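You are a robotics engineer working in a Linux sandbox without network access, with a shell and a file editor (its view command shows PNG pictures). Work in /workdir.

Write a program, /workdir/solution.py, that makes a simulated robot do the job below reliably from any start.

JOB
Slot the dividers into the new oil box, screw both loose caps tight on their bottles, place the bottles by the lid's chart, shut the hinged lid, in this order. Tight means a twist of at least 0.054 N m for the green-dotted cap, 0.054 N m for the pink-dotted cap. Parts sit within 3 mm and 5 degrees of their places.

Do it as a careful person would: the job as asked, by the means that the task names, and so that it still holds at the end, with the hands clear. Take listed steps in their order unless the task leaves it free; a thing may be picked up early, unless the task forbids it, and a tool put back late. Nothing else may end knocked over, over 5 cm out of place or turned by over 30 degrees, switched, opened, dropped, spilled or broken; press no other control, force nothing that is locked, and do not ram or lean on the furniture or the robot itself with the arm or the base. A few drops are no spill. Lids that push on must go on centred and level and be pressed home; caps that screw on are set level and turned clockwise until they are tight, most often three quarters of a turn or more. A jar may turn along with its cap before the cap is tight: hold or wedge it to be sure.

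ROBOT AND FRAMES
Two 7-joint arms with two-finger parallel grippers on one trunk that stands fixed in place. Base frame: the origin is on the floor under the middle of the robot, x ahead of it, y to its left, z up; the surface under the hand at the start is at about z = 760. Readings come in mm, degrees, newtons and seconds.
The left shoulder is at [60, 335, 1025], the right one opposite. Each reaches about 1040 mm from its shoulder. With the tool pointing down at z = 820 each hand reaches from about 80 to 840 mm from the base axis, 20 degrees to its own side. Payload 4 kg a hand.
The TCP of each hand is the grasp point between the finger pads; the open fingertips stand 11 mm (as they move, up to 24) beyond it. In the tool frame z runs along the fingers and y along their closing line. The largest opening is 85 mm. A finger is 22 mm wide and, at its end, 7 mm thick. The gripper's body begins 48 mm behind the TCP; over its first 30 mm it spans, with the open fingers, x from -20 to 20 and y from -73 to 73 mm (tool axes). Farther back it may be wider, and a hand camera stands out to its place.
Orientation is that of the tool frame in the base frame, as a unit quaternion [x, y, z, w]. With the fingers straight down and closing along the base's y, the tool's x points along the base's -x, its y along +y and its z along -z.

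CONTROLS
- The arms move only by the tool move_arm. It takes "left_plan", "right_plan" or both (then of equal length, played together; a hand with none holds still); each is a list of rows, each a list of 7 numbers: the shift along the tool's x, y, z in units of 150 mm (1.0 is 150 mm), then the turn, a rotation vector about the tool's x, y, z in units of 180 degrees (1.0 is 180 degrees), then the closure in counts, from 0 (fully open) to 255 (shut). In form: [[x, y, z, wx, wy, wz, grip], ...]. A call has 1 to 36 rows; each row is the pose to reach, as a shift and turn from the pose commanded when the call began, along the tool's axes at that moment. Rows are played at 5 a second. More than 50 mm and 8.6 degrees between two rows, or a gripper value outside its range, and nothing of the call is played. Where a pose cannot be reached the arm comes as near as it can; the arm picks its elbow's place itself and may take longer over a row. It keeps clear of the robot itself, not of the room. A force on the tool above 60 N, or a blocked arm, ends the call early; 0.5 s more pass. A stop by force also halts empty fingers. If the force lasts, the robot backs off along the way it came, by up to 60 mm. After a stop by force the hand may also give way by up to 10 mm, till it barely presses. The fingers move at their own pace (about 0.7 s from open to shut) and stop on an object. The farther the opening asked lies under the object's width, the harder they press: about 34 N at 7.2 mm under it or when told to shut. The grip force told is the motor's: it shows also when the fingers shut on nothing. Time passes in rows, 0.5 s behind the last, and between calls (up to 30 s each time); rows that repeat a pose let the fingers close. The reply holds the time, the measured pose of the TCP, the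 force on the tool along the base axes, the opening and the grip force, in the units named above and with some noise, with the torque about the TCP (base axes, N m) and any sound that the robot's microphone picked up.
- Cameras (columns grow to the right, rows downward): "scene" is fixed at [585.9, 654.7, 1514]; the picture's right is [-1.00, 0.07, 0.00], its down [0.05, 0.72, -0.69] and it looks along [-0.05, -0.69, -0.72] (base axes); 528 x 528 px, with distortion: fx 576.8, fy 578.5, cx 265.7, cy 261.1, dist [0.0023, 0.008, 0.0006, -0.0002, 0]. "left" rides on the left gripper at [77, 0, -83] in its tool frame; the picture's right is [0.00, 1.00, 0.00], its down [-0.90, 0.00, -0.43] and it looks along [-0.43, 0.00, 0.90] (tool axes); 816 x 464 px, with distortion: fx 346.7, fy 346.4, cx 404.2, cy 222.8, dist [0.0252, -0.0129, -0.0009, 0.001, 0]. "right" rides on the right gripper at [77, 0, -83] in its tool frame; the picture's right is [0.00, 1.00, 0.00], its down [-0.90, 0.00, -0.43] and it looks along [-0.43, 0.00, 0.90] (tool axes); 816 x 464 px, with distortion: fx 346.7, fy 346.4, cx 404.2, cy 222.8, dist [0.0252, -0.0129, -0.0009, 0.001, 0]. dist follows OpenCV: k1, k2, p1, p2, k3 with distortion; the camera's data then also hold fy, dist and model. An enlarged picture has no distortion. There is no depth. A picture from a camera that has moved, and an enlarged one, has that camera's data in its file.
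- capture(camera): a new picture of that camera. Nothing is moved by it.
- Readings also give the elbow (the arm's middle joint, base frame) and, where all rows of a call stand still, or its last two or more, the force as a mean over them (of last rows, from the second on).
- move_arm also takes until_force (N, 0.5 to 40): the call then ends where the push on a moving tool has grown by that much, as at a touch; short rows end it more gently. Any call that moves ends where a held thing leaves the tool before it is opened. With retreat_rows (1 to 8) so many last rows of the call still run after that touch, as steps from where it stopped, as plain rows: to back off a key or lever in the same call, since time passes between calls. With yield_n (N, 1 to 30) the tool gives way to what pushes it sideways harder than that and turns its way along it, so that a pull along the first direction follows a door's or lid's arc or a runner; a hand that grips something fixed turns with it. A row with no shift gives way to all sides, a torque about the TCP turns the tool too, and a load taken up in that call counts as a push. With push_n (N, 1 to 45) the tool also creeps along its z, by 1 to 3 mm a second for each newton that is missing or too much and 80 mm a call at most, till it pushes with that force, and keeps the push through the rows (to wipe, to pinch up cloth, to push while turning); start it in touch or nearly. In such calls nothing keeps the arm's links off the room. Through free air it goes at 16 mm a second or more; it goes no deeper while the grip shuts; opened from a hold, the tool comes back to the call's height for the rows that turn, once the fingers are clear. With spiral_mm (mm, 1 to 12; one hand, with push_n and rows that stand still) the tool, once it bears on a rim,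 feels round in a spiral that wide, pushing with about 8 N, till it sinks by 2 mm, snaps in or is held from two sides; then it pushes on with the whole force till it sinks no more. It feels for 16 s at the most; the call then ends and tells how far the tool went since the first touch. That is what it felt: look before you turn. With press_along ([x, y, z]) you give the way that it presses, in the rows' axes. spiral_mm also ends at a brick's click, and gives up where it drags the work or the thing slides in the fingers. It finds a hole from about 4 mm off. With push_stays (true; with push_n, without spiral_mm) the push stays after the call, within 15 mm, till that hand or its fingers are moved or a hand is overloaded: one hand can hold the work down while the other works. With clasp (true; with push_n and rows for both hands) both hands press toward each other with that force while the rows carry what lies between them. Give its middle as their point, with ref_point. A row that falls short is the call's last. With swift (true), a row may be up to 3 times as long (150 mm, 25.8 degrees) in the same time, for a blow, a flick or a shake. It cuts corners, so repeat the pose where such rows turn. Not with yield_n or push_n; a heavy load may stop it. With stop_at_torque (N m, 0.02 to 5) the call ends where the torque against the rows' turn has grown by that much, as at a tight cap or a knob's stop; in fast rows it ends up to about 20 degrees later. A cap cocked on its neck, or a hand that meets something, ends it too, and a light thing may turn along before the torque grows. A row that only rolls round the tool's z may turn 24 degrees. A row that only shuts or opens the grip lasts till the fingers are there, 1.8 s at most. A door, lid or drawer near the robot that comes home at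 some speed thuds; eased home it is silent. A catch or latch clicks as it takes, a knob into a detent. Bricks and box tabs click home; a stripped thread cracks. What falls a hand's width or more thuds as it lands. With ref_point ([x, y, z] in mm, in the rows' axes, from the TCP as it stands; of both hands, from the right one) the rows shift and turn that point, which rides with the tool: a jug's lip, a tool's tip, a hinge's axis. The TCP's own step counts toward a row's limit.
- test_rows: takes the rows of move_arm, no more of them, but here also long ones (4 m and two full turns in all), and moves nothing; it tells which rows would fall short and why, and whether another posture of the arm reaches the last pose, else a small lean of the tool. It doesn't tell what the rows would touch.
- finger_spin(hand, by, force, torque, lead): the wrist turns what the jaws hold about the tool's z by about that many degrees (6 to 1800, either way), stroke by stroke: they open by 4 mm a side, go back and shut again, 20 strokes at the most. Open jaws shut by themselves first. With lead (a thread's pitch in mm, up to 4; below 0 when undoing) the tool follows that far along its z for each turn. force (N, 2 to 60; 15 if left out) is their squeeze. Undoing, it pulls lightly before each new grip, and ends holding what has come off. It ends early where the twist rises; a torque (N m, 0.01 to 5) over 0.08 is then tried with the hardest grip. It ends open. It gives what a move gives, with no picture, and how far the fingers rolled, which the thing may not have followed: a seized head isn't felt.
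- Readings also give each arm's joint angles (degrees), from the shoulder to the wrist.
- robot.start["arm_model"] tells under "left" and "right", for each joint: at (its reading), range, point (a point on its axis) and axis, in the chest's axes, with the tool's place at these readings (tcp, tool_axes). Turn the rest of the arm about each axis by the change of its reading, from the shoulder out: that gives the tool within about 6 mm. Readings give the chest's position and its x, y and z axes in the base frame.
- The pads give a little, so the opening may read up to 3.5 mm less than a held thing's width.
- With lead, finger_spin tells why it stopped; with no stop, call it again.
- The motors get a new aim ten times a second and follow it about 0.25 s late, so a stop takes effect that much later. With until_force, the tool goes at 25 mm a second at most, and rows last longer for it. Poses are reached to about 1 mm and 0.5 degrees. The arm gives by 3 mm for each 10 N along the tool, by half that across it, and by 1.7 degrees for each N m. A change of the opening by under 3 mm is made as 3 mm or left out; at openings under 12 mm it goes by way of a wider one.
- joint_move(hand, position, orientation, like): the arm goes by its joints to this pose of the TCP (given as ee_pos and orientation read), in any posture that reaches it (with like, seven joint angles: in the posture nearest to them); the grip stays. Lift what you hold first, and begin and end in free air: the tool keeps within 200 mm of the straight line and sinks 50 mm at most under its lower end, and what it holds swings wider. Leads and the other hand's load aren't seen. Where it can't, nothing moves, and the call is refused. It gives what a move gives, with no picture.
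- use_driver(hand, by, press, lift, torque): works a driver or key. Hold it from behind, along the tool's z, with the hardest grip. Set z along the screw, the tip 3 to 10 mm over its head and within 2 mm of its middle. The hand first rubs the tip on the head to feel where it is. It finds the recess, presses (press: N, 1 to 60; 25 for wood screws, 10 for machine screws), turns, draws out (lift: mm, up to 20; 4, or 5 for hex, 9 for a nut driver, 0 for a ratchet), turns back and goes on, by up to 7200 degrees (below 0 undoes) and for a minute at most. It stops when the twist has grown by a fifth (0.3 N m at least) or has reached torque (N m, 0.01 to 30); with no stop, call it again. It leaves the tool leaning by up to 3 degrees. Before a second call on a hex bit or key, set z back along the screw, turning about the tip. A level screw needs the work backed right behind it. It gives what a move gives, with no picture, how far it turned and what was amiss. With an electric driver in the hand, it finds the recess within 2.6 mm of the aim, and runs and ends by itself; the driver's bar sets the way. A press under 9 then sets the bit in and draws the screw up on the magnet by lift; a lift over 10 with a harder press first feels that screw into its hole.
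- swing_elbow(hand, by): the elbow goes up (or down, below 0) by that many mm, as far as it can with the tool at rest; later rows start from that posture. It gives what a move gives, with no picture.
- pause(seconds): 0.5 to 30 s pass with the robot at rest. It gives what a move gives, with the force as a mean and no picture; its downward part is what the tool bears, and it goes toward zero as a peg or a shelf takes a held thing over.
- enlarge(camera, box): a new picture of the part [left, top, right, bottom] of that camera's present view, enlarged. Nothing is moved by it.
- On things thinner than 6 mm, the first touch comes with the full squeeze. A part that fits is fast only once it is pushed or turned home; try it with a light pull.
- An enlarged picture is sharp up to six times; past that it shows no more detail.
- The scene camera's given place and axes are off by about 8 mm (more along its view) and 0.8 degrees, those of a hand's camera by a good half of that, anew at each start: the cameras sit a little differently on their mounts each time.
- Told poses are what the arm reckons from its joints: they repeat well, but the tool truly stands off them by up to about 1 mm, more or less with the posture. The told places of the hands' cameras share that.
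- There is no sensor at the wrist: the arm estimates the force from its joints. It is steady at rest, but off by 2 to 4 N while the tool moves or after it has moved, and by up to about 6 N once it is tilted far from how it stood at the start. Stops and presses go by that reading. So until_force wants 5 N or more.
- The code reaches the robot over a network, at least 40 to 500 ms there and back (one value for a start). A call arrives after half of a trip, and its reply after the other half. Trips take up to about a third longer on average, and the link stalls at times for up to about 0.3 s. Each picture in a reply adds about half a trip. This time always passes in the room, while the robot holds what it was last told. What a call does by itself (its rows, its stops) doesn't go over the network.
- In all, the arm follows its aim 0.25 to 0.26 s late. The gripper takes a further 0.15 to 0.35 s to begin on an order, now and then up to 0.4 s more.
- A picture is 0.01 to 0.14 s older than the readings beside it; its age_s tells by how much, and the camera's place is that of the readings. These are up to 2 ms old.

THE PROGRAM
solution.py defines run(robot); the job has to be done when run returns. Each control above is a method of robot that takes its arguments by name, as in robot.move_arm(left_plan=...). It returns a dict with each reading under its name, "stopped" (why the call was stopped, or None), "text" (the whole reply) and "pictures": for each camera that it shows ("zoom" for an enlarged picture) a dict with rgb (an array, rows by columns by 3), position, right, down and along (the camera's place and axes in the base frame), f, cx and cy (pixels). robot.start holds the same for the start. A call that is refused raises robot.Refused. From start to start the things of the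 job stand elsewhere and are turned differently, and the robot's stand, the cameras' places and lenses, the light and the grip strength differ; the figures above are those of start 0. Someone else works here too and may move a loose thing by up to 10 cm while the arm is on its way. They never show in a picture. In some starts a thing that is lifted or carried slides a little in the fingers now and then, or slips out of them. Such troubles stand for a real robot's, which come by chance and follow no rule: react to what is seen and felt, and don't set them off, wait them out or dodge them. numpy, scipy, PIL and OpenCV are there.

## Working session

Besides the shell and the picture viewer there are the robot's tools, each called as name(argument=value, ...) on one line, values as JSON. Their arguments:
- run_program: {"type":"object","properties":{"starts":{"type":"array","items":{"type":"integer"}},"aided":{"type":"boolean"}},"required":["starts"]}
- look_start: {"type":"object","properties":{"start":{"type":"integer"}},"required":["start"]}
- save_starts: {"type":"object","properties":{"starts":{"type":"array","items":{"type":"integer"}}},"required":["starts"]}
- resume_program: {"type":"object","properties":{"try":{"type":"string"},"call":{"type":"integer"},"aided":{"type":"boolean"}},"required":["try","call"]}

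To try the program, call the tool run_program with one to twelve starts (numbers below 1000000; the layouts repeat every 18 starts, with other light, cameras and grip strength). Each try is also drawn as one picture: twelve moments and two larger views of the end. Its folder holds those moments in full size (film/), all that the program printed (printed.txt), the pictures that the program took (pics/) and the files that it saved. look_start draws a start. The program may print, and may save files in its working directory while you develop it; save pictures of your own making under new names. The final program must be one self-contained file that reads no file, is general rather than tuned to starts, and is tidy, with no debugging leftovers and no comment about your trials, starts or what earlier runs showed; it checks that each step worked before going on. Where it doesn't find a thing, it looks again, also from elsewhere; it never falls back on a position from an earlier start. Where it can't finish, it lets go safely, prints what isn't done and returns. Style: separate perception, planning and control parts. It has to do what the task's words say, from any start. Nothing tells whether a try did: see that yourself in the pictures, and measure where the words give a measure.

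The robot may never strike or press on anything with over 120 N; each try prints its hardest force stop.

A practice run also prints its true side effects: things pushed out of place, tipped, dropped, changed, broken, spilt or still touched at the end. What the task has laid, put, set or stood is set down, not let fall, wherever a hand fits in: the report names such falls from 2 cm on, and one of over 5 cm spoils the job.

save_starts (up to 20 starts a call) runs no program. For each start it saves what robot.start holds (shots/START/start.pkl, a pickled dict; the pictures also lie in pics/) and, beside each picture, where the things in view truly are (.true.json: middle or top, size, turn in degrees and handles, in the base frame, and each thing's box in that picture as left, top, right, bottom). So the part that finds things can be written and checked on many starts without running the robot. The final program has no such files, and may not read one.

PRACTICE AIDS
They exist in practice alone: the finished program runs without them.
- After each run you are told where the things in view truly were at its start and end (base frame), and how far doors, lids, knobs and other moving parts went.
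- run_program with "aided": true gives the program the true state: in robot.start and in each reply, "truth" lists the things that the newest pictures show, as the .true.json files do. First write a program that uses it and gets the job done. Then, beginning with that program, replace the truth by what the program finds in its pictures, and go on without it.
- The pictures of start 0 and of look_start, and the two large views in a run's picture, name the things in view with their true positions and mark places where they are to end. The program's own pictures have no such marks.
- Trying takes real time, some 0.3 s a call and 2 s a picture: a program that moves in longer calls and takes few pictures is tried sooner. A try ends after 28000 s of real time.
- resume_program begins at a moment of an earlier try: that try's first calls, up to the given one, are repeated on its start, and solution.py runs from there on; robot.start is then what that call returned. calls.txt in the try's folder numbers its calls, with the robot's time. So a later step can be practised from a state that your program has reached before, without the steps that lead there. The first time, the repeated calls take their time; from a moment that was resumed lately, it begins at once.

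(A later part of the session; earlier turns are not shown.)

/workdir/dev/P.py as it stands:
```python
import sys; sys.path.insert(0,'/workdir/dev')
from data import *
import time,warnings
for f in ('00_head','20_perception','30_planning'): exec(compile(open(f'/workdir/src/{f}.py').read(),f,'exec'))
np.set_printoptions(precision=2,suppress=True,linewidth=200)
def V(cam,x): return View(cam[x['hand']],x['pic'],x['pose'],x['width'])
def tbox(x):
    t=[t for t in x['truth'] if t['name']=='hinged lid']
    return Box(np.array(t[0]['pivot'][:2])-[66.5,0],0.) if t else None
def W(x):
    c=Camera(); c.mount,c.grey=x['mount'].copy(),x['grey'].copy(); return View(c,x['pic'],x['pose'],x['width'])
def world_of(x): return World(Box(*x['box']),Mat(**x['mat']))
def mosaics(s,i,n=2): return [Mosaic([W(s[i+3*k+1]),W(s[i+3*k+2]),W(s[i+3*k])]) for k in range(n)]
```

```bash
cd /workdir && sed -n 331,600p src/50_job.py; cat dev/spy.py; cat sm.sh
```

```text
            if height < 2.5:
                return height > -4.0
        raise Setback("the divider does not go all the way down")

    def screw_on(self, arm, cap, bottle, up):
        """Sets the cap on the neck and runs it down, pressing the bottle onto the mat meanwhile."""
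        grasp = self.take(arm, cap, up)
        side = facing(arm.name, bottle.base) + STROKE / 2
        for nudge in (0.0, -1.2, 1.2):
            beside = bottle.base + (CAP_REST + 18.0) * UP - 22.0 * heading(side)
            arm.travel(self.world, delivery(grasp, cap.base, beside, side, 0.0), without=cap)
            self.look_closely(arm, bottle)
            seated = delivery(grasp, cap.base, bottle.base + CAP_REST * UP + nudge * heading(side), side, 0.0)
            arm.move([raised(seated, 18.0)])
            if arm.lower(raised(seated, -7.0), 15.0) < 2.0:
                raise Setback("there is no neck under the cap")
            if arm.press(5.0) < seated[2] + 5.5:
                break
        else:
            raise Setback("the cap does not go over the neck")
        self.world.items.remove(cap)
        bottle.kind, arm.load = "bottle", None
        arm.roll(STROKE, 12.0, push_n=10.0)
        arm.release(JAW_CLEARANCE)
        arm.rise(20.0)
        self.strokes[bottle.number] = 1
        arm.roll(-STROKE, 22.0)
        self.run_down(arm, bottle)

    def bring_cap(self, arm, bottle):
        """Screws the bottle's cap on, or first sees to it that the cap stands upright and free."""
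        cap = max((item for item in self.world.items if item.kind == "cap"),
                  key=lambda item: (item.number == bottle.number, not item.upright))
        if not cap.upright:
            self.stand_up(cap)
        elif (up := plan_upright_grasp(arm.name, self.world, cap)) is None:
            self.set_aside(plans_to_make_room(self.world, cap))
        else:
            self.screw_on(arm, cap, bottle, up)

    def run_down(self, arm, bottle):
        """Gives the cap that sits on a bottle one more stroke."""
        side = facing(arm.name, bottle.base) + STROKE / 2
        arm.travel(self.world, raised(grasp_from_above(bottle, side, 0.0), HOVER), 2 * CAP_RADIUS + JAW_CLEARANCE)
        self.look_closely(arm, bottle)
        arm.move([raised(grasp_from_above(bottle, side, 0.0), 22.0)])
        if arm.lower(grasp_from_above(bottle, side, 0.0), 2.0) > 2.0:
            raise Setback("the fingers came down on something")
        arm.grasp(item_shape(bottle), 2 * CAP_RADIUS)
        arm.load = None
        arm.roll(STROKE, 12.0, push_n=10.0)
        self.strokes[bottle.number] += 1
        arm.release(JAW_CLEARANCE)
        arm.rise(40.0)

    def tighten(self, bottle, up):
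        """The right hand holds the bottle while the left one turns the cap up to its twist."""
        left, right = self.left, self.right
        self.park(left)
        for station, waiting, hold in plans_to_hold(self.world, bottle, up):
            way = [raised(waiting, 100.0), waiting]
            if right.can_follow([*way, hold]) and right.follow(way, 45.0) and right.can_follow([hold]):
                break
            self.park(right)
        else:
            raise Setback("no way to hold the bottle")
        grasp = self.take(left, bottle, up)
        hanging = from_tool(station, in_tool(grasp, bottle.base) * [1, 0, 1])
        left.travel(self.world, station, without=bottle)
        try:
            right.move([hold], shift=15.0)
            strokes = self.strokes.pop(bottle.number)       # a cap that came up alone has to be run down anew
            right.grasp(hanging[None], 2 * BODY_RADIUS)
            self.strokes[bottle.number] = strokes
            if any(left.spin(360.0, TIGHT_TWIST, THREAD_PITCH) for _ in range(2)):
                self.loose.discard(bottle.number)
            left.move([station])
            left.grasp(item_shape(replace(bottle, base=hanging)), 2 * CAP_RADIUS)
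            left.origin = grasp
        finally:
            right.release(20.0)
            right.move([waiting])
        self.put(left, bottle, grasp)
        left.rise(30.0)
        self.park(right)
        if bottle.number in self.loose:
            raise Setback("the cap did not come up to its twist")

    def swing_lid(self):
        world = self.world
        self.look_at_box(self.left, 0.0)
        for arm, side in product((self.left, self.right) if world.box.centre[1] > 0 else (self.right, self.left), (90.0, -90.0)):
            poses, openings = zip(*lid_path(world.box, side, 25.0 if arm is self.left else -25.0))
            if arm.can_follow([backed(poses[0], 45.0), *poses[::8], poses[-1]]):
                break
        else:
            raise Setback("the lid is out of reach")
        self.park(self.other(arm))
        arm.travel(world, backed(poses[0], 45.0), 85.0)
        arm.move(poses[:1], shift=10.0)
        for part in (slice(1, 31), slice(31, None)):
            if not arm.play(poses[part], openings[part], until_force=15.0):
                raise Setback("the lid met something")
            world.lid = 0.0                 # from half way on it comes down by its own weight
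        arm.move([raised(backed(arm.pose, 30.0), 10.0)])

    def let_go(self, arm):
        """After a setback: puts back what the hand holds, opens it and takes it out of the way."""
        arm.resync()
        if arm.load is not None and arm.width > 1.0:
            with suppress(Setback):
                arm.rise(50.0)
                arm.move([raised(arm.origin, max(60.0, arm.pose[2] - arm.origin[2])), raised(arm.origin, 45.0)])
                arm.lower(raised(arm.origin, -2.5), 8.0)
        if 1.0 < arm.width < 30.0 and arm.opening < arm.width - 1.0:
            arm.release(JAW_CLEARANCE / 2)
        arm.load = None
        with suppress(Setback, self.robot.Refused):
            if arm.pose[2] < 950.0:
                arm.follow([backed(arm.pose, 30.0), raised(backed(arm.pose, 30.0), 40.0)])
            self.park(arm)

    # ---- the steps: each call does one piece and tells whether the step is complete ----

    def get_ready(self):
        left, right = self.left, self.right
        self.park(left)
        views = [self.find_box(right)]
        views += self.calibrate(right)
        mat = find_mat(views, self.world.box)
        if mat is None:
            raise Setback("the mat is not in sight")
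        self.world.mat = mat
        self.park(right)
        self.calibrate(left)
        self.look_at_chart(left)
        self.park(left)
        return True

    def slot_dividers(self):
        world, arm = self.world, self.right
        self.look_at_box(arm, 90.0)
        self.survey_dividers(arm)
        while world.seated < 4:
            slot = world.box.slots()[world.seated]
            if len(world.dividers) >= 4 - world.seated or not self.slot_is_filled():
                divider = next_divider(world, slot)
                if not divider.roll:
                    self.take_divider(divider, slot)
                elif lies_clear(world, divider) and divider.length == slot.length:
                    self.turn_on_edge(divider, slot)
                else:
                    self.lay_flat(divider)
                    return False
                self.insert(divider)
                if not self.slot_is_filled():
                    raise Setback("the divider is not in its slot")
            world.seated += 1
        self.park(arm)
        return True

    def cap_bottles(self):
        world, arm = self.world, self.left
        self.survey_items(arm)
        self.loose |= {item.number for item in world.items if item.kind == "open"}
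        if not self.loose:
            return True
        bottle = next(item for item in world.items if item.kind != "cap" and item.number == min(self.loose))
        if not bottle.upright:
            self.stand_up(bottle)
        elif not room_to_turn(world, bottle, bottle.base):
            spots = (spot for spot in free_spots(world, bottle) if room_to_turn(world, bottle, spot))
            self.set_aside(plans_to_set_aside(world, bottle, spots))
        elif bottle.kind == "open":
            self.bring_cap(arm, bottle)
        elif self.strokes[bottle.number] < 2:
            self.run_down(arm, bottle)
        else:
            self.tighten(bottle, plan_upright_grasp(arm.name, world, bottle))
        return False

    def place_bottles(self):
        world, arm = self.world, self.left
        self.survey_items(arm)
        bottles = [item for item in world.items if item.kind != "cap"]
        waiting = ([bottle for bottle in bottles if not bottle.upright or norm(bottle.base - world.box.cell(bottle.number)) > 9.0]
                   or self.off_centre(arm, bottles))

        def turn(bottle):
            """First what is in or on the box, then what stands, then what lies, last what was set aside."""
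            if bottle.leaning or world.box.holds(bottle.middle):
                return 0
            return 2 if bottle.lying else 3 if self.placings[bottle.number] else 1

        for bottle in sorted(waiting, key=lambda bottle: (turn(bottle), bottle.base[1])):
            cell = world.box.cell(bottle.number)
            if not bottle.upright:
                self.stand_up(*(other for other in waiting if not other.upright and turn(other) == turn(bottle)))
            elif any(norm(other.base - cell) < 20.0 for other in waiting if other is not bottle):
                self.set_aside(plans_to_set_aside(world, bottle, free_spots(world, bottle)))
            elif plan := plan_transfer(arm.name, world, bottle, cell):
                self.put_in_cell(arm, bottle, *plan)
            else:
                continue
            return False
        if waiting:
            raise Setback("no free grasp of a bottle")
        return True

    def shut_lid(self):
        world = self.world
        if world.lid > 0.0:
            self.swing_lid()
        front = world.box.lid_point(0.0, LID_LENGTH - 20.0, 0.0, LID_TOP)
        arm = min((self.left, self.right), key=lambda arm: norm(arm.pose[:3] - front))
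        side = facing(arm.name, front)
        arm.travel(world, pose(front + 60.0 * UP, side), 0.0)
        for force in (8.0, 16.0):
            height = arm.feel_height(front, side, 0.0, force)
            if abs(height) < 3.0:
                return True
            if height < 0.0:
                world.lid = LID_OPEN
                break
        raise Setback("the lid is not down on the rim")

    def work_at(self, step):
        setbacks = 0
        for _ in range(50):
            try:
                if step():
                    return
            except Exception as trouble:    # whatever it was, the hands let go and the step starts afresh
                print("Setback:", trouble)
                for arm in (self.left, self.right):
                    self.let_go(arm)
                setbacks += 1
                if setbacks == SETBACKS_PER_STEP:
                    break
        raise Unfinished


def run(robot):
    job = Job(robot)
    steps = [("finding the box and reading its chart", job.get_ready), ("slotting the dividers", job.slot_dividers),
             ("screwing the caps tight", job.cap_bottles), ("placing the bottles", job.place_bottles),
             ("shutting the lid", job.shut_lid)]
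    with suppress(Unfinished):
        while steps:
            job.work_at(steps[0][1])
            print("Done:", steps.pop(0)[0])
    for arm in (job.left, job.right):
        job.let_go(arm)
    for name, _ in steps:
        print("Not done:", name)


import pickle, sys, time, traceback
class Spy:
    def __init__(s,robot):
        s.r=robot; s.start=robot.start; s.Refused=robot.Refused; s.truth=robot.start.get('truth'); s.prev=None; s.shots=[]; s.t=0; s.n=0
    def __getattr__(s,name):
        f=getattr(s.r,name)
        def call(**kw):
            s.n+=1; r=f(**kw)
            if r.get('truth'): s.truth=r['truth']
            h='left' if 'left_plan' in kw or kw.get('hand')=='left' else 'right'
            extra=[l for l in r['text'].split('\n') if not l.startswith(('left','right','time_s','chest'))]
            opts={k:v for k,v in kw.items() if 'plan' not in k}
            if name=='pause': s.t=r['time_s']; return r
            if name=='test_rows': print('  test',h,r['text'][:200])
            elif h+'_ee_pos' in r:
                s.t=r['time_s']
                e=Rotation.from_quat(r[h+'_orientation']).as_euler('ZYX',degrees=True)
                print(' ',h[0],s.n,name[:4],len(kw.get(h+'_plan',[])),opts or '',r[h+'_ee_pos'],'%.0f %.0f %.0f'%(e[0],-e[1],wrap(e[2]-180)),'F',r[h+'_force'],'w',r[h+'_gripper_width'],round(r[h+'_finger_force']),'J',np.round(r[h+'_joint angles']).astype(int).tolist(),'t',r['time_s'],extra or '')
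            if s.truth and h+'_ee_pos' in r and name!='test_rows':
                wd=r[h+'_gripper_width']; Rm=Rotation.from_quat(r[h+'_orientation']).as_matrix(); pp=np.array(r[h+'_ee_pos'])
                if 1<wd<27 and r[h+'_finger_force']>10:
                    c=[t for t in s.truth if 'yaw' in t and (('divider' in t['name'])==(wd<5))]
                    t=min(c,key=lambda t:norm(np.array(t['centre'])-pp-Rm[:,2]*(27 if wd<5 else 30))) if c else None
                    if t: print('      H'+'ELD',h[0],t['name'],((np.array(t['centre'])-pp)@Rm).round(1).tolist(),'tilt',t['tilt'])
            if s.truth:
                now={}
                for t in s.truth:
                    k=t['name']
                    while k in now: k+='+'
                    now[k]=(t['centre'],t.get('yaw',t.get('now')),t.get('tilt'))
                if s.prev:
                        p=s.prev.get(k)
                        if p is None or norm(np.array(v[0])-p[0])>1.5 or abs(wrap(v[1]-p[1]))>3 or abs((v[2] or 0)-(p[2] or 0))>1.5:
                            print('      TRUE',k,*v); s.prev[k]=v
                else: s.prev=now
            return r
        return call
def _fmt(x):
    if isinstance(x,Item): return '%s#%s%s%s'%(x.kind,x.number,x.base.round(1).tolist(),'' if x.upright else ' ax%.0f'%azimuth(x.axis) if x.lying else ' INV' if x.overturned else ' ax%.0f tilt%.0f'%(azimuth(x.axis),x.tilt))
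    if isinstance(x,Divider): return 'div%.0f%s@%.1f r%.0f'%(x.length,x.middle.round(1).tolist(),x.yaw,x.roll)
    if isinstance(x,Box): return 'box%s@%.2f'%(x.centre.round(1).tolist(),x.yaw)
    if isinstance(x,Mat): return 'mat%s%s@%.1f'%(x.centre.round(1).tolist(),x.half.round(1).tolist(),x.yaw)
    if isinstance(x,Arm): return x.name
    if isinstance(x,(list,tuple)): return '['+' '.join(map(_fmt,x))+']'
    if isinstance(x,(float,np.ndarray)): return str(np.round(np.asarray(x,float),2).tolist())
    return '' if isinstance(x,(View,Mosaic,World)) else str(x)[:40]
_look=Arm.look
def look(self,target=None,half=None):
    v=_look(self,target,half); p=dict(v.picture); p['rgb']=cv2.imencode('.png',p['rgb'])[1]
    fs=[f.name for f in traceback.extract_stack() if f.name not in('<listcomp>','look','w')]
    spy=self.robot; spy.shots.append(dict(tag=fs[-1],hand=self.name,pic=p,truth=spy.truth,pose=self.measured(),width=self.width,target=target,t=spy.t,mount=self.camera.mount.copy(),grey=self.camera.grey.copy(),box=JOB[0].world.box and (JOB[0].world.box.centre,JOB[0].world.box.yaw),mat=JOB[0].world.mat and vars(JOB[0].world.mat)))
    print('  shot',len(spy.shots)-1,fs[-1]); return v
Arm.look=look
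def _trace_method(cls,name,before=True,after=None):
    f=getattr(cls,name)
    def w(self,*a,**k):
        if before: print('==',name,*map(_fmt,a))
        r=f(self,*a,**k)
        if after: print('=>',name,after(self,a,r))
        return r
    setattr(cls,name,w)
for _n in ('insert','square_up','relocate','screw_on','tighten','stand_up','move_fallen','run_down','set_aside','put_in_cell','swing_lid','let_go','turn_over','lay_flat','turn_on_edge'):
    if hasattr(Job,_n): _trace_method(Job,_n)
_trace_method(Job,'calibrate',False,lambda s,a,r:_fmt([a[0],len(r),a[0].camera.mount,a[0].camera.grey,s.world.box]))
_trace_method(Job,'tell_ends',False,lambda s,a,r:_fmt([r,a[1]]))
_trace_method(Job,'look_closely',False,lambda s,a,r:_fmt(a[1]))
_trace_method(Job,'off_centre',False,lambda s,a,r:_fmt([(b.base-s.world.box.cell(b.number))[:2].round(1) for b in sorted(a[1],key=lambda b:b.number)]))
_trace_method(Arm,'feel_height',False,lambda s,a,r:_fmt(r))
def _trace_fn(name,show=lambda a,r:_fmt(r)):
    f=globals()[name]
    def w(*a,**k):
        t=time.process_time(); r=f(*a,**k); print('=>',name,show(a,r),'%.1fs'%(time.process_time()-t)); return r
    globals()[name]=w
for _n in ('locate_box','fit_box','find_mat','read_chart','find_dividers','fit_divider','end_offset','find_stray_bottle'): _trace_fn(_n)
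_trace_fn('find_items',lambda a,r:len(r))
_trace_fn('name_items',lambda a,r:_fmt(sorted(a[0],key=lambda i:(i.kind,i.number or 0))))
def _tb(name):
    f=getattr(Job,name)
    def w(self):
        try: return f(self)
        except (Setback,self.robot.Refused): raise
        except Exception: traceback.print_exc(file=sys.stdout); raise
    setattr(Job,name,w)
for _n in ('get_ready','slot_dividers','cap_bottles','place_bottles','shut_lid'): _tb(_n)
JOB=[]
_init=Job.__init__
def _new(self,robot): _init(self,robot); JOB.append(self)
Job.__init__=_new
_run=run
def run(robot):
    spy=Spy(robot); t=time.process_time()
    try: (globals().get('experiment') or _run)(spy)
    except Exception: traceback.print_exc(file=sys.stdout)
    pickle.dump(spy.shots,open('shots.pkl','wb'))
    print(' '*3100); print('END t',spy.t,'cpu %.0f'%(time.process_time()-t))
#!/bin/bash
for d in runs/$1*/; do echo "## $d $(tail -1 $d/printed.txt)"; grep -n "^## \|Setback\|^== [^l]\|== lay\|Not done\|Trace\|Error" $d/printed.txt | grep -v "on purpose" | sed -e '/## drop/!s/\[.*//' -e 's/== //' -e 's/ left//; s/ right//' -e 's/put_in_cell bottle/P/; s/insert div/D/; s/stand_up/up/; s/; the commanded.*//; s/bottle#/b/; s/\.0//g' | awk -F: '{n=$1; $1=""; if ($0~/Setback|Not done|Trace|Error|## /) printf "\n   !%s%s ->", n, substr($0,1,150); else printf "%s", $0} END{print ""}' | head -${2:-24}; done
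```

```bash
cd /workdir/dev && timeout 570 python t_fd.py 031 032 2>&1 | tail -50
```

```text
198 2 4 . . . . 1.7s
198 5 1 [65][0, 0, -2] L0 y-0 r74 p-0 6.8s
207 2 4 . . . . 1.5s
415 2 4 . . . . 1.6s
416 2 4 . . . . 1.5s
418 2 4 . . . . 1.6s
420 2 4 . . . . 1.6s
421 2 4 . . . . 1.6s
198 2 4 . . . . 1.7s
500 2 4 . . . . 1.8s
501 2 4 . . . . 1.6s
502 2 4 . . . . 1.7s
504 2 4 . . . . 1.5s
505 2 4 . . . . 1.6s
506 2 4 . . . . 1.6s
507 2 4 . . . . 1.6s
508 3 4 [0][-2, 6, 0] L-9 y-1 r16 p0 . . . 4.7s
508 3 4 [90][1, 1, 0] L0 y0 r90 p0 . . . 3.7s
509 2 4 [0][2, -1, 0] L0 y0 r0 p0 . . . 1.7s
509 2 4 [0][2, -2, 0] L0 y0 r0 p0 . . . 1.7s
510 2 4 . . . . 1.6s
```

run_program(starts=[503,508,509,198,600,601,602,603,604,605,606,607], aided=true)

```text
start 503: the program ran to its end; ended at 1248 s after 693 calls; force stops 0; side effects: none; picture: runs/033_start503/film.png
truly, at the start (base frame, mm): long divider middle [710.0, -215.0, 785.0], turned -90.0 degrees; short divider middle [610.0, -215.0, 785.0], turned -90.0 degrees; long divider middle [660.0, -215.0, 785.0], turned -90.0 degrees; short divider middle [560.0, -215.0, 785.0], turned -90.0 degrees; patchouli oil bottle middle [637.0, 145.0, 799.0], turned 110.0 degrees; lime oil bottle middle [590.0, 105.0, 797.0], turned -78.0 degrees; clove oil bottle middle [725.0, 107.0, 799.0], turned -100.0 degrees; jasmine oil bottle middle [735.0, 228.0, 799.0], turned 16.0 degrees; chamomile oil bottle middle [693.0, 225.0, 799.0], turned -84.0 degrees; rose oil bottle middle [590.0, 159.0, 797.0], turned -80.0 degrees; pepper oil bottle middle [650.0, 101.0, 799.0], turned -93.0 degrees; mandarin oil bottle middle [562.0, 298.0, 773.0], turned 2.0 degrees; juniper oil bottle middle [735.0, 156.0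, 799.0], turned 83.0 degrees; green-dotted cap middle [477.0, 63.0, 770.0], turned -87.0 degrees; pink-dotted cap middle [544.0, 148.0, 778.0], turned -138.0 degrees; hinged lid middle [753.0, -20.0, 868.0], turned to 108.0 degrees (shut 0.0, open 108.0)
truly, at the end (base frame, mm): long divider middle [640.0, -2.0, 790.0], turned 0.0 degrees; short divider middle [660.0, -21.0, 790.0], turned -90.0 degrees; long divider middle [640.0, -40.0, 790.0], turned 0.0 degrees; short divider middle [620.0, -21.0, 790.0], turned -90.0 degrees; patchouli oil bottle middle [680.0, 16.0, 804.0], turned 81.0 degrees; lime oil bottle middle [680.0, -21.0, 802.0], turned -152.0 degrees; clove oil bottle middle [679.0, -57.0, 804.0], turned -100.0 degrees; jasmine oil bottle middle [640.0, 14.0, 804.0], turned -14.0 degrees; chamomile oil bottle middle [640.0, -21.0, 804.0], turned -115.0 degrees; rose oil bottle middle [640.0, -57.0, 802.0], turned 161.0 degrees; pepper oil bottle middle [600.0, 16.0, 804.0], turned -63.0 degrees; mandarin oil bottle middle [601.0, -21.0, 804.0], turned -110.0 degrees; juniper oil bottle middle [601.0, -57.0, 804.0], turned 68.0 degrees; green-dotted cap middle [680.0, -21.0, 825.0], turned -122.0 degrees; pink-dotted cap middle [640.0, -57.0, 825.0], turned 76.0 degrees; hinged lid middle [640.0, -21.0, 840.0], turned to -0.0 degrees (shut 0.0, open 108.0)
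truly, parts that move: hinged lid turns from 0 (shut) to 108 (open) degrees: 108 at the start, -0 to 108 on the way, -0 at the end
                                                                                                                                                                                                                                                                                                                                                                                                                                                                                                                                                                                                                                                                                                                                                                                                                                                                                                                                                                                                                                                                                                                                                                                                                                                                                                                                                                                                                                                                                                                                                                                                                                                                                                                                                                                                                                                                                                                                                                                                                                                                                                                                                                                                                                                                                                                                                            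                                                                                                                                                                                                                   
END t 1247.7 cpu 39

start 508: the program ran to its end; ended at 987 s after 661 calls; force stops 0; side effects: none; picture: runs/033_start508/film.png
truly, at the start (base frame, mm): long divider middle [610.0, -115.0, 785.0], turned -90.0 degrees; short divider middle [510.0, -115.0, 785.0], turned -90.0 degrees; long divider middle [560.0, -115.0, 785.0], turned -90.0 degrees; short divider middle [460.0, -115.0, 785.0], turned -90.0 degrees; patchouli oil bottle middle [550.0, 263.0, 799.0], turned -115.0 degrees; lime oil bottle middle [497.0, 190.0, 797.0], turned 24.0 degrees; clove oil bottle middle [610.0, 205.0, 799.0], turned -91.0 degrees; jasmine oil bottle middle [654.0, 397.0, 773.0], turned -168.0 degrees; chamomile oil bottle middle [550.0, 317.0, 799.0], turned -67.0 degrees; rose oil bottle middle [490.0, 259.0, 797.0], turned -80.0 degrees; pepper oil bottle middle [550.0, 201.0, 799.0], turned -93.0 degrees; mandarin oil bottle middle [402.0, 337.0, 799.0], turned -60.0 degrees; juniper oil bottle middle [610.0, 259.0, 799.0], turned -69.0 degrees; green-dotted cap middle [379.0, 178.0, 769.0], turned -62.0 degrees; pink-dotted cap middle [381.0, 279.0, 769.0], turned 157.0 degrees; hinged lid middle [653.0, 80.0, 868.0], turned to 108.0 degrees (shut 0.0, open 108.0)
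truly, at the end (base frame, mm): long divider middle [540.0, 98.0, 790.0], turned 0.0 degrees; short divider middle [560.0, 79.0, 790.0], turned -90.0 degrees; long divider middle [540.0, 61.0, 790.0], turned 0.0 degrees; short divider middle [520.0, 79.0, 790.0], turned -90.0 degrees; patchouli oil bottle middle [579.0, 116.0, 804.0], turned -40.0 degrees; lime oil bottle middle [580.0, 79.0, 802.0], turned -66.0 degrees; clove oil bottle middle [580.0, 43.0, 804.0], turned -136.0 degrees; jasmine oil bottle middle [540.0, 117.0, 804.0], turned 111.0 degrees; chamomile oil bottle middle [541.0, 80.0, 804.0], turned -127.0 degrees; rose oil bottle middle [540.0, 44.0, 802.0], turned 161.0 degrees; pepper oil bottle middle [500.0, 117.0, 804.0], turned -123.0 degrees; mandarin oil bottle middle [501.0, 80.0, 804.0], turned -105.0 degrees; juniper oil bottle middle [501.0, 44.0, 804.0], turned -84.0 degrees; green-dotted cap middle [580.0, 79.0, 825.0], turned 166.0 degrees; pink-dotted cap middle [540.0, 44.0, 825.0], turned -25.0 degrees; hinged lid middle [540.0, 80.0, 840.0], turned to -0.0 degrees (shut 0.0, open 108.0)
truly, parts that move: hinged lid turns from 0 (shut) to 108 (open) degrees: 108 at the start, -0 to 108 on the way, -0 at the end
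                                                                                                                                                                                                                                                                                                                                                                                                                                                                                                                                                                                                                                                                                                                                                                                                                                                                                                                                                                                                                                                                                                                                                                                                                                                                                                                                                                                                                                                                                                                                                                                                                                                                                                                                                                                                                                                                                                                                                                                                                                                                                                                                                                                                                                                                                                                                                                                                                                                                                                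                                                                                
END t 986.9 cpu 46

start 509: the program ran to its end; ended at 1086 s after 724 calls; force stops 0; side effects: none; picture: runs/033_start509/film.png
truly, at the start (base frame, mm): long divider middle [710.0, -165.0, 785.0], turned -90.0 degrees; short divider middle [610.0, -165.0, 785.0], turned -90.0 degrees; long divider middle [660.0, -165.0, 785.0], turned -90.0 degrees; short divider middle [560.0, -165.0, 785.0], turned -90.0 degrees; patchouli oil bottle middle [650.0, 213.0, 799.0], turned -115.0 degrees; lime oil bottle middle [587.0, 140.0, 797.0], turned -163.0 degrees; clove oil bottle middle [710.0, 155.0, 799.0], turned -91.0 degrees; jasmine oil bottle middle [730.0, 343.0, 772.0], turned -1.0 degrees; chamomile oil bottle middle [651.0, 298.0, 799.0], turned -112.0 degrees; rose oil bottle middle [590.0, 209.0, 797.0], turned -80.0 degrees; pepper oil bottle middle [637.0, 171.0, 799.0], turned -1.0 degrees; mandarin oil bottle middle [567.0, 303.0, 799.0], turned 28.0 degrees; juniper oil bottle middle [704.0, 223.0, 799.0], turned -116.0 degrees; green-dotted cap middle [504.0, 127.0, 778.0], turned -27.0 degrees; pink-dotted cap middle [475.0, 236.0, 770.0], turned 88.0 degrees; hinged lid middle [753.0, 30.0, 868.0], turned to 108.0 degrees (shut 0.0, open 108.0)
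truly, at the end (base frame, mm): long divider middle [641.0, 48.0, 790.0], turned 180.0 degrees; short divider middle [661.0, 29.0, 790.0], turned -90.0 degrees; long divider middle [641.0, 11.0, 790.0], turned 0.0 degrees; short divider middle [621.0, 29.0, 790.0], turned -90.0 degrees; patchouli oil bottle middle [680.0, 67.0, 804.0], turned -40.0 degrees; lime oil bottle middle [682.0, 31.0, 802.0], turned 111.0 degrees; clove oil bottle middle [681.0, -7.0, 804.0], turned -136.0 degrees; jasmine oil bottle middle [642.0, 67.0, 804.0], turned -73.0 degrees; chamomile oil bottle middle [641.0, 31.0, 804.0], turned -156.0 degrees; rose oil bottle middle [642.0, -6.0, 802.0], turned 161.0 degrees; pepper oil bottle middle [601.0, 67.0, 804.0], turned 44.0 degrees; mandarin oil bottle middle [603.0, 30.0, 804.0], turned -18.0 degrees; juniper oil bottle middle [601.0, -6.0, 804.0], turned -131.0 degrees; green-dotted cap middle [682.0, 31.0, 825.0], turned -128.0 degrees; pink-dotted cap middle [642.0, -6.0, 825.0], turned -167.0 degrees; hinged lid middle [641.0, 30.0, 840.0], turned to -0.0 degrees (shut 0.0, open 108.0)
truly, parts that move: hinged lid turns from 0 (shut) to 108 (open) degrees: 108 at the start, -0 to 108 on the way, -0 at the end
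                                                                                                                                                                                                                                                                                                                                                                                                                                                                                                                                                                                                                                                                                                                                                                                                                                                                                                                                                                                                                                                                                                                                                                                                                                                                                                                                                                                                                                                                                                                                                                                                                                                                                                                                                                                                                                                                                                                                                                                                                                                                                                                                                                                                                                                                                                                                                                                                                                                                                                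                                                                               
END t 1086.5 cpu 54

start 198: the program ran to its end; ended at 1614 s after 830 calls; force stops 0; side effects: none; picture: runs/033_start198/film.png
truly, at the start (base frame, mm): long divider middle [660.0, -215.0, 785.0], turned -90.0 degrees; short divider middle [560.0, -215.0, 785.0], turned -90.0 degrees; long divider middle [610.0, -215.0, 785.0], turned -90.0 degrees; short divider middle [510.0, -215.0, 785.0], turned -90.0 degrees; patchouli oil bottle middle [600.0, 163.0, 799.0], turned -115.0 degrees; lime oil bottle middle [540.0, 105.0, 797.0], turned -78.0 degrees; clove oil bottle middle [660.0, 105.0, 799.0], turned -91.0 degrees; jasmine oil bottle middle [660.0, 221.0, 799.0], turned -104.0 degrees; chamomile oil bottle middle [608.0, 297.0, 773.0], turned -6.0 degrees; rose oil bottle middle [540.0, 159.0, 797.0], turned -80.0 degrees; pepper oil bottle middle [600.0, 101.0, 799.0], turned -93.0 degrees; mandarin oil bottle middle [544.0, 299.0, 772.0], turned 173.0 degrees; juniper oil bottle middle [660.0, 159.0, 799.0], turned -69.0 degrees; green-dotted cap middle [432.0, 130.0, 770.0], turned -97.0 degrees; pink-dotted cap middle [495.0, 183.0, 778.0], turned -113.0 degrees; hinged lid middle [703.0, -20.0, 868.0], turned to 108.0 degrees (shut 0.0, open 108.0)
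truly, at the end (base frame, mm): long divider middle [589.0, -3.0, 790.0], turned 0.0 degrees; short divider middle [608.0, -22.0, 790.0], turned -90.0 degrees; long divider middle [589.0, -40.0, 790.0], turned 0.0 degrees; short divider middle [569.0, -22.0, 790.0], turned -90.0 degrees; patchouli oil bottle middle [628.0, 15.0, 804.0], turned -40.0 degrees; lime oil bottle middle [629.0, -22.0, 802.0], turned -144.0 degrees; clove oil bottle middle [629.0, -58.0, 804.0], turned -136.0 degrees; jasmine oil bottle middle [589.0, 15.0, 804.0], turned -134.0 degrees; chamomile oil bottle middle [590.0, -23.0, 804.0], turned -87.0 degrees; rose oil bottle middle [589.0, -59.0, 802.0], turned 153.0 degrees; pepper oil bottle middle [549.0, 15.0, 804.0], turned -123.0 degrees; mandarin oil bottle middle [550.0, -22.0, 804.0], turned -149.0 degrees; juniper oil bottle middle [550.0, -59.0, 804.0], turned -99.0 degrees; green-dotted cap middle [629.0, -22.0, 825.0], turned -42.0 degrees; pink-dotted cap middle [589.0, -59.0, 825.0], turned 91.0 degrees; hinged lid middle [589.0, -22.0, 840.0], turned to -0.0 degrees (shut 0.0, open 108.0)
truly, parts that move: hinged lid turns from 0 (shut) to 108 (open) degrees: 108 at the start, -0 to 108 on the way, -0 at the end
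                                                                                                                                                                                                                                                                                                                                                                                                                                                                                                                                                                                                                                                                                                                                                                                                                                                                                                                                                                                                                                                                                                                                                                                                                                                                                                                                                                                                                                                                                                                                                                                                                                                                                                                                                                                                                                                                                                                                                                                                                                                                                                                                                                                                                                                                                                                                                                                                                                                                                                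                                                                               
END t 1614.2 cpu 56

start 600: the program ran to its end; ended at 2166 s after 1093 calls; force stops 0; side effects: none; picture: runs/033_start600/film.png
truly, at the start (base frame, mm): long divider middle [560.0, -165.0, 785.0], turned -90.0 degrees; short divider middle [460.0, -165.0, 785.0], turned -90.0 degrees; long divider middle [510.0, -165.0, 785.0], turned -90.0 degrees; short divider middle [410.0, -165.0, 785.0], turned -90.0 degrees; patchouli oil bottle middle [500.0, 213.0, 799.0], turned -115.0 degrees; lime oil bottle middle [439.0, 139.0, 797.0], turned -81.0 degrees; clove oil bottle middle [556.0, 136.0, 799.0], turned 137.0 degrees; jasmine oil bottle middle [537.0, 380.0, 790.0], turned -19.0 degrees; chamomile oil bottle middle [532.0, 272.0, 799.0], turned 95.0 degrees; rose oil bottle middle [416.0, 198.0, 797.0], turned -80.0 degrees; pepper oil bottle middle [497.0, 122.0, 799.0], turned 68.0 degrees; mandarin oil bottle middle [399.0, 246.0, 799.0], turned -11.0 degrees; juniper oil bottle middle [587.0, 228.0, 799.0], turned 14.0 degrees; green-dotted cap middle [352.0, 141.0, 778.0], turned 115.0 degrees; pink-dotted cap middle [329.0, 227.0, 769.0], turned -104.0 degrees; hinged lid middle [603.0, 30.0, 868.0], turned to 108.0 degrees (shut 0.0, open 108.0)
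truly, at the end (base frame, mm): long divider middle [490.0, 48.0, 790.0], turned 0.0 degrees; short divider middle [511.0, 29.0, 790.0], turned -90.0 degrees; long divider middle [490.0, 10.0, 790.0], turned 0.0 degrees; short divider middle [470.0, 29.0, 790.0], turned -90.0 degrees; patchouli oil bottle middle [530.0, 67.0, 804.0], turned -41.0 degrees; lime oil bottle middle [530.0, 30.0, 802.0], turned 179.0 degrees; clove oil bottle middle [531.0, -8.0, 804.0], turned 92.0 degrees; jasmine oil bottle middle [537.0, 380.0, 790.0], turned -19.0 degrees; chamomile oil bottle middle [532.0, 272.0, 799.0], turned 95.0 degrees; rose oil bottle middle [372.0, -42.0, 781.0], turned 110.0 degrees; pepper oil bottle middle [450.0, 66.0, 804.0], turned 113.0 degrees; mandarin oil bottle middle [399.0, 246.0, 799.0], turned -11.0 degrees; juniper oil bottle middle [587.0, 228.0, 799.0], turned 14.0 degrees; green-dotted cap middle [530.0, 30.0, 825.0], turned -8.0 degrees; pink-dotted cap middle [394.0, -34.0, 781.0], turned 110.0 degrees; hinged lid middle [603.0, 29.0, 868.0], turned to 108.0 degrees (shut 0.0, open 108.0)
truly, parts that move: hinged lid turns from 0 (shut) to 108 (open) degrees: 108 at the start, 108 to 108 on the way, 108 at the end
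                                                                                                                                                                                                                                                                                                                                                                                                                                                                                                                                                                                                                                                                                                                                                                                                                                                                                                                                                                                                                                                                                                                                                                                                                                                                                                                                                                                                                                                                                                                                                                                                                                                                                                                                                                                                                                                                                                                                                                                                                                                                                                                                                                                                                                                                                                                                                                                                                                                                                                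                                                                              
END t 2165.8 cpu 720

start 601: the program ran to its end; ended at 1346 s after 754 calls; force stops 0; side effects: none; picture: runs/033_start601/film.png
truly, at the start (base frame, mm): long divider middle [660.0, -115.0, 785.0], turned -90.0 degrees; short divider middle [560.0, -115.0, 785.0], turned -90.0 degrees; long divider middle [610.0, -115.0, 785.0], turned -90.0 degrees; short divider middle [510.0, -115.0, 785.0], turned -90.0 degrees; patchouli oil bottle middle [600.0, 263.0, 799.0], turned -115.0 degrees; lime oil bottle middle [527.0, 208.0, 797.0], turned -26.0 degrees; clove oil bottle middle [657.0, 173.0, 799.0], turned -151.0 degrees; jasmine oil bottle middle [705.0, 404.0, 790.0], turned 16.0 degrees; chamomile oil bottle middle [613.0, 428.0, 790.0], turned 137.0 degrees; rose oil bottle middle [540.0, 259.0, 797.0], turned -80.0 degrees; pepper oil bottle middle [617.0, 220.0, 799.0], turned -93.0 degrees; mandarin oil bottle middle [572.0, 341.0, 799.0], turned -2.0 degrees; juniper oil bottle middle [660.0, 259.0, 799.0], turned -69.0 degrees; green-dotted cap middle [465.0, 175.0, 778.0], turned 100.0 degrees; pink-dotted cap middle [495.0, 258.0, 778.0], turned -172.0 degrees; hinged lid middle [703.0, 80.0, 868.0], turned to 108.0 degrees (shut 0.0, open 108.0)
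truly, at the end (base frame, mm): long divider middle [590.0, 97.0, 790.0], turned 0.0 degrees; short divider middle [610.0, 79.0, 790.0], turned -90.0 degrees; long divider middle [590.0, 60.0, 790.0], turned 0.0 degrees; short divider middle [570.0, 79.0, 790.0], turned -90.0 degrees; patchouli oil bottle middle [629.0, 117.0, 804.0], turned -41.0 degrees; lime oil bottle middle [630.0, 78.0, 802.0], turned -177.0 degrees; clove oil bottle middle [630.0, 42.0, 804.0], turned -136.0 degrees; jasmine oil bottle middle [591.0, 117.0, 804.0], turned -29.0 degrees; chamomile oil bottle middle [591.0, 80.0, 804.0], turned 77.0 degrees; rose oil bottle middle [591.0, 43.0, 802.0], turned 159.0 degrees; pepper oil bottle middle [550.0, 116.0, 804.0], turned -108.0 degrees; mandarin oil bottle middle [552.0, 78.0, 804.0], turned -62.0 degrees; juniper oil bottle middle [551.0, 44.0, 804.0], turned -99.0 degrees; green-dotted cap middle [630.0, 78.0, 825.0], turned -77.0 degrees; pink-dotted cap middle [591.0, 43.0, 825.0], turned 50.0 degrees; hinged lid middle [590.0, 79.0, 840.0], turned to -0.0 degrees (shut 0.0, open 108.0)
truly, parts that move: hinged lid turns from 0 (shut) to 108 (open) degrees: 108 at the start, -0 to 108 on the way, -0 at the end
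                                                                                                                                                                                                                                                                                                                                                                                                                                                                                                                                                                                                                                                                                                                                                                                                                                                                                                                                                                                                                                                                                                                                                                                                                                                                                                                                                                                                                                                                                                                                                                                                                                                                                                                                                                                                                                                                                                                                                                                                                                                                                                                                                                                                                                                                                                                                                                                                                                                                                                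                                                                               
END t 1345.8 cpu 80

start 602: the program ran to its end; ended at 1120 s after 695 calls; force stops 0; side effects: none; picture: runs/033_start602/film.png
truly, at the start (base frame, mm): long divider middle [660.0, -165.0, 785.0], turned -90.0 degrees; short divider middle [560.0, -165.0, 785.0], turned -90.0 degrees; long divider middle [610.0, -165.0, 785.0], turned -90.0 degrees; short divider middle [510.0, -165.0, 785.0], turned -90.0 degrees; patchouli oil bottle middle [600.0, 213.0, 799.0], turned -115.0 degrees; lime oil bottle middle [507.0, 133.0, 797.0], turned -120.0 degrees; clove oil bottle middle [660.0, 155.0, 799.0], turned -91.0 degrees; jasmine oil bottle middle [660.0, 271.0, 799.0], turned -104.0 degrees; chamomile oil bottle middle [600.0, 267.0, 799.0], turned -67.0 degrees; rose oil bottle middle [526.0, 198.0, 797.0], turned 158.0 degrees; pepper oil bottle middle [616.0, 160.0, 799.0], turned -99.0 degrees; mandarin oil bottle middle [540.0, 271.0, 799.0], turned -106.0 degrees; juniper oil bottle middle [685.0, 221.0, 799.0], turned -139.0 degrees; green-dotted cap middle [491.0, 73.0, 778.0], turned -90.0 degrees; pink-dotted cap middle [432.0, 198.0, 770.0], turned -96.0 degrees; hinged lid middle [703.0, 30.0, 868.0], turned to 108.0 degrees (shut 0.0, open 108.0)
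truly, at the end (base frame, mm): long divider middle [590.0, 47.0, 790.0], turned 0.0 degrees; short divider middle [611.0, 29.0, 790.0], turned -90.0 degrees; long divider middle [590.0, 10.0, 790.0], turned 0.0 degrees; short divider middle [570.0, 29.0, 790.0], turned -90.0 degrees; patchouli oil bottle middle [629.0, 66.0, 804.0], turned -41.0 degrees; lime oil bottle middle [630.0, 30.0, 802.0], turned 174.0 degrees; clove oil bottle middle [631.0, -8.0, 804.0], turned -136.0 degrees; jasmine oil bottle middle [591.0, 66.0, 804.0], turned -149.0 degrees; chamomile oil bottle middle [592.0, 29.0, 804.0], turned -112.0 degrees; rose oil bottle middle [590.0, -7.0, 802.0], turned 40.0 degrees; pepper oil bottle middle [551.0, 66.0, 804.0], turned -114.0 degrees; mandarin oil bottle middle [552.0, 30.0, 804.0], turned -136.0 degrees; juniper oil bottle middle [552.0, -7.0, 804.0], turned -155.0 degrees; green-dotted cap middle [630.0, 30.0, 825.0], turned 171.0 degrees; pink-dotted cap middle [590.0, -7.0, 825.0], turned -90.0 degrees; hinged lid middle [590.0, 29.0, 840.0], turned to -0.0 degrees (shut 0.0, open 108.0)
truly, parts that move: hinged lid turns from 0 (shut) to 108 (open) degrees: 108 at the start, -0 to 108 on the way, -0 at the end
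                                                                                                                                                                                                                                                                                                                                                                                                                                                                                                                                                                                                                                                                                                                                                                                                                                                                                                                                                                                                                                                                                                                                                                                                                                                                                                                                                                                                                                                                                                                                                                                                                                                                                                                                                                                                                                                                                                                                                                                                                                                                                                                                                                                                                                                                                                                                                                                                                                                                                                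                                                                               
END t 1120.2 cpu 49

start 603: the program ran to its end; ended at 1142 s after 747 calls; force stops 0; side effects: none; picture: runs/033_start603/film.png
truly, at the start (base frame, mm): long divider middle [560.0, -65.0, 785.0], turned -90.0 degrees; short divider middle [460.0, -65.0, 785.0], turned -90.0 degrees; long divider middle [510.0, -65.0, 785.0], turned -90.0 degrees; short divider middle [410.0, -65.0, 785.0], turned -90.0 degrees; patchouli oil bottle middle [500.0, 313.0, 799.0], turned -115.0 degrees; lime oil bottle middle [427.0, 243.0, 797.0], turned 29.0 degrees; clove oil bottle middle [560.0, 255.0, 799.0], turned -91.0 degrees; jasmine oil bottle middle [554.0, 440.0, 772.0], turned 179.0 degrees; chamomile oil bottle middle [531.0, 359.0, 799.0], turned -168.0 degrees; rose oil bottle middle [440.0, 309.0, 797.0], turned -80.0 degrees; pepper oil bottle middle [494.0, 221.0, 799.0], turned -82.0 degrees; mandarin oil bottle middle [442.0, 440.0, 772.0], turned -180.0 degrees; juniper oil bottle middle [571.0, 306.0, 799.0], turned 45.0 degrees; green-dotted cap middle [326.0, 264.0, 770.0], turned -80.0 degrees; pink-dotted cap middle [383.0, 309.0, 778.0], turned -90.0 degrees; hinged lid middle [603.0, 130.0, 868.0], turned to 108.0 degrees (shut 0.0, open 108.0)
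truly, at the end (base frame, mm): long divider middle [490.0, 148.0, 790.0], turned 0.0 degrees; short divider middle [510.0, 129.0, 790.0], turned -90.0 degrees; long divider middle [490.0, 111.0, 790.0], turned 0.0 degrees; short divider middle [471.0, 129.0, 790.0], turned -90.0 degrees; patchouli oil bottle middle [530.0, 167.0, 804.0], turned -55.0 degrees; lime oil bottle middle [530.0, 128.0, 802.0], turned -89.0 degrees; clove oil bottle middle [530.0, 92.0, 804.0], turned -136.0 degrees; jasmine oil bottle middle [490.0, 165.0, 804.0], turned 127.0 degrees; chamomile oil bottle middle [491.0, 129.0, 804.0], turned 147.0 degrees; rose oil bottle middle [491.0, 93.0, 802.0], turned 149.0 degrees; pepper oil bottle middle [451.0, 166.0, 804.0], turned -37.0 degrees; mandarin oil bottle middle [451.0, 129.0, 804.0], turned 171.0 degrees; juniper oil bottle middle [450.0, 93.0, 804.0], turned 16.0 degrees; green-dotted cap middle [530.0, 128.0, 825.0], turned 21.0 degrees; pink-dotted cap middle [491.0, 93.0, 825.0], turned 111.0 degrees; hinged lid middle [490.0, 129.0, 840.0], turned to -0.0 degrees (shut 0.0, open 108.0)
truly, parts that move: hinged lid turns from 0 (shut) to 108 (open) degrees: 108 at the start, -0 to 108 on the way, -0 at the end
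                                                                                                                                                                                                                                                                                                                                                                                                                                                                                                                                                                                                                                                                                                                                                                                                                                                                                                                                                                                                                                                                                                                                                                                                                                                                                                                                                                                                                                                                                                                                                                                                                                                                                                                                                                                                                                                                                                                                                                                                                                                                                                                                                                                                                                                                                                                                                                                                                                                                                                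                                                                               
END t 1141.8 cpu 51

start 604: the program ran to its end; ended at 966 s after 644 calls; force stops 0; side effects: none; picture: runs/033_start604/film.png
truly, at the start (base frame, mm): long divider middle [610.0, -215.0, 785.0], turned -90.0 degrees; short divider middle [510.0, -215.0, 785.0], turned -90.0 degrees; long divider middle [560.0, -215.0, 785.0], turned -90.0 degrees; short divider middle [460.0, -215.0, 785.0], turned -90.0 degrees; patchouli oil bottle middle [550.0, 163.0, 799.0], turned -115.0 degrees; lime oil bottle middle [480.0, 83.0, 797.0], turned 58.0 degrees; clove oil bottle middle [610.0, 105.0, 799.0], turned -91.0 degrees; jasmine oil bottle middle [582.0, 322.0, 790.0], turned 66.0 degrees; chamomile oil bottle middle [586.0, 228.0, 799.0], turned -107.0 degrees; rose oil bottle middle [490.0, 159.0, 797.0], turned -80.0 degrees; pepper oil bottle middle [550.0, 101.0, 799.0], turned -93.0 degrees; mandarin oil bottle middle [511.0, 279.0, 790.0], turned -2.0 degrees; juniper oil bottle middle [610.0, 159.0, 799.0], turned -69.0 degrees; green-dotted cap middle [382.0, 84.0, 769.0], turned 172.0 degrees; pink-dotted cap middle [378.0, 150.0, 769.0], turned 38.0 degrees; hinged lid middle [653.0, -20.0, 868.0], turned to 108.0 degrees (shut 0.0, open 108.0)
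truly, at the end (base frame, mm): long divider middle [540.0, -2.0, 790.0], turned 0.0 degrees; short divider middle [560.0, -20.0, 790.0], turned -90.0 degrees; long divider middle [540.0, -39.0, 790.0], turned 0.0 degrees; short divider middle [520.0, -20.0, 790.0], turned -90.0 degrees; patchouli oil bottle middle [580.0, 17.0, 804.0], turned -146.0 degrees; lime oil bottle middle [580.0, -21.0, 802.0], turned 14.0 degrees; clove oil bottle middle [580.0, -57.0, 804.0], turned -121.0 degrees; jasmine oil bottle middle [539.0, 16.0, 804.0], turned 21.0 degrees; chamomile oil bottle middle [540.0, -19.0, 804.0], turned -138.0 degrees; rose oil bottle middle [540.0, -57.0, 802.0], turned -179.0 degrees; pepper oil bottle middle [500.0, 16.0, 804.0], turned -123.0 degrees; mandarin oil bottle middle [499.0, -19.0, 804.0], turned -47.0 degrees; juniper oil bottle middle [500.0, -56.0, 804.0], turned -99.0 degrees; green-dotted cap middle [580.0, -21.0, 825.0], turned 118.0 degrees; pink-dotted cap middle [540.0, -57.0, 825.0], turned -109.0 degrees; hinged lid middle [540.0, -20.0, 840.0], turned to -0.0 degrees (shut 0.0, open 108.0)
truly, parts that move: hinged lid turns from 0 (shut) to 108 (open) degrees: 108 at the start, -0 to 108 on the way, -0 at the end
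                                                                                                                                                                                                                                                                                                                                                                                                                                                                                                                                                                                                                                                                                                                                                                                                                                                                                                                                                                                                                                                                                                                                                                                                                                                                                                                                                                                                                                                                                                                                                                                                                                                                                                                                                                                                                                                                                                                                                                                                                                                                                                                                                                                                                                                                                                                                                                                                                                                                                                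                                                                                
END t 965.9 cpu 39

start 605: the program ran to its end; ended at 1228 s after 678 calls; force stops 0; side effects: none; picture: runs/033_start605/film.png
truly, at the start (base frame, mm): long divider middle [610.0, -215.0, 785.0], turned -90.0 degrees; short divider middle [510.0, -215.0, 785.0], turned -90.0 degrees; long divider middle [560.0, -215.0, 785.0], turned -90.0 degrees; short divider middle [460.0, -215.0, 785.0], turned -90.0 degrees; patchouli oil bottle middle [550.0, 163.0, 799.0], turned -115.0 degrees; lime oil bottle middle [501.0, 78.0, 797.0], turned 79.0 degrees; clove oil bottle middle [610.0, 105.0, 799.0], turned -91.0 degrees; jasmine oil bottle middle [634.0, 221.0, 799.0], turned -17.0 degrees; chamomile oil bottle middle [557.0, 251.0, 799.0], turned 176.0 degrees; rose oil bottle middle [490.0, 159.0, 797.0], turned -80.0 degrees; pepper oil bottle middle [550.0, 101.0, 799.0], turned -93.0 degrees; mandarin oil bottle middle [516.0, 247.0, 799.0], turned -108.0 degrees; juniper oil bottle middle [632.0, 164.0, 799.0], turned 41.0 degrees; green-dotted cap middle [445.0, 71.0, 778.0], turned -36.0 degrees; pink-dotted cap middle [406.0, 160.0, 778.0], turned 167.0 degrees; hinged lid middle [653.0, -20.0, 868.0], turned to 108.0 degrees (shut 0.0, open 108.0)
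truly, at the end (base frame, mm): long divider middle [540.0, -2.0, 790.0], turned 0.0 degrees; short divider middle [561.0, -21.0, 790.0], turned -90.0 degrees; long divider middle [540.0, -39.0, 790.0], turned 0.0 degrees; short divider middle [520.0, -21.0, 790.0], turned -90.0 degrees; patchouli oil bottle middle [580.0, 16.0, 804.0], turned -40.0 degrees; lime oil bottle middle [580.0, -20.0, 802.0], turned 30.0 degrees; clove oil bottle middle [581.0, -57.0, 804.0], turned -121.0 degrees; jasmine oil bottle middle [541.0, 17.0, 804.0], turned -47.0 degrees; chamomile oil bottle middle [541.0, -20.0, 804.0], turned 146.0 degrees; rose oil bottle middle [541.0, -57.0, 802.0], turned 176.0 degrees; pepper oil bottle middle [501.0, 17.0, 804.0], turned -123.0 degrees; mandarin oil bottle middle [501.0, -20.0, 804.0], turned -138.0 degrees; juniper oil bottle middle [501.0, -56.0, 804.0], turned 11.0 degrees; green-dotted cap middle [580.0, -20.0, 825.0], turned -109.0 degrees; pink-dotted cap middle [541.0, -57.0, 825.0], turned 46.0 degrees; hinged lid middle [540.0, -20.0, 840.0], turned to -0.0 degrees (shut 0.0, open 108.0)
truly, parts that move: hinged lid turns from 0 (shut) to 108 (open) degrees: 108 at the start, -0 to 108 on the way, -0 at the end
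                                                                                                                                                                                                                                                                                                                                                                                                                                                                                                                                                                                                                                                                                                                                                                                                                                                                                                                                                                                                                                                                                                                                                                                                                                                                                                                                                                                                                                                                                                                                                                                                                                                                                                                                                                                                                                                                                                                                                                                                                                                                                                                                                                                                                                                                                                                                                                                                                                                                                                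                                                                               
END t 1228.0 cpu 39

start 606: the program ran to its end; ended at 923 s after 631 calls; force stops 0; side effects: none; picture: runs/033_start606/film.png
truly, at the start (base frame, mm): long divider middle [710.0, -215.0, 785.0], turned -90.0 degrees; short divider middle [610.0, -215.0, 785.0], turned -90.0 degrees; long divider middle [660.0, -215.0, 785.0], turned -90.0 degrees; short divider middle [560.0, -215.0, 785.0], turned -90.0 degrees; patchouli oil bottle middle [650.0, 163.0, 799.0], turned -115.0 degrees; lime oil bottle middle [590.0, 105.0, 797.0], turned -78.0 degrees; clove oil bottle middle [710.0, 105.0, 799.0], turned -91.0 degrees; jasmine oil bottle middle [710.0, 221.0, 799.0], turned -104.0 degrees; chamomile oil bottle middle [650.0, 217.0, 799.0], turned -67.0 degrees; rose oil bottle middle [590.0, 159.0, 797.0], turned -80.0 degrees; pepper oil bottle middle [661.0, 113.0, 799.0], turned -138.0 degrees; mandarin oil bottle middle [590.0, 221.0, 799.0], turned -106.0 degrees; juniper oil bottle middle [710.0, 159.0, 799.0], turned -69.0 degrees; green-dotted cap middle [478.0, 18.0, 769.0], turned 174.0 degrees; pink-dotted cap middle [501.0, 159.0, 778.0], turned -179.0 degrees; hinged lid middle [753.0, -20.0, 868.0], turned to 108.0 degrees (shut 0.0, open 108.0)
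truly, at the end (base frame, mm): long divider middle [640.0, -2.0, 790.0], turned 0.0 degrees; short divider middle [660.0, -21.0, 790.0], turned -90.0 degrees; long divider middle [640.0, -39.0, 790.0], turned 0.0 degrees; short divider middle [620.0, -21.0, 790.0], turned -90.0 degrees; patchouli oil bottle middle [679.0, 16.0, 804.0], turned -145.0 degrees; lime oil bottle middle [680.0, -20.0, 802.0], turned -149.0 degrees; clove oil bottle middle [679.0, -58.0, 804.0], turned -136.0 degrees; jasmine oil bottle middle [641.0, 16.0, 804.0], turned -134.0 degrees; chamomile oil bottle middle [641.0, -21.0, 804.0], turned -94.0 degrees; rose oil bottle middle [639.0, -57.0, 802.0], turned 164.0 degrees; pepper oil bottle middle [601.0, 16.0, 804.0], turned -154.0 degrees; mandarin oil bottle middle [601.0, -21.0, 804.0], turned -136.0 degrees; juniper oil bottle middle [601.0, -57.0, 804.0], turned -84.0 degrees; green-dotted cap middle [680.0, -20.0, 825.0], turned 56.0 degrees; pink-dotted cap middle [639.0, -57.0, 825.0], turned 38.0 degrees; hinged lid middle [640.0, -21.0, 840.0], turned to -0.0 degrees (shut 0.0, open 108.0)
truly, parts that move: hinged lid turns from 0 (shut) to 108 (open) degrees: 108 at the start, -0 to 108 on the way, -0 at the end
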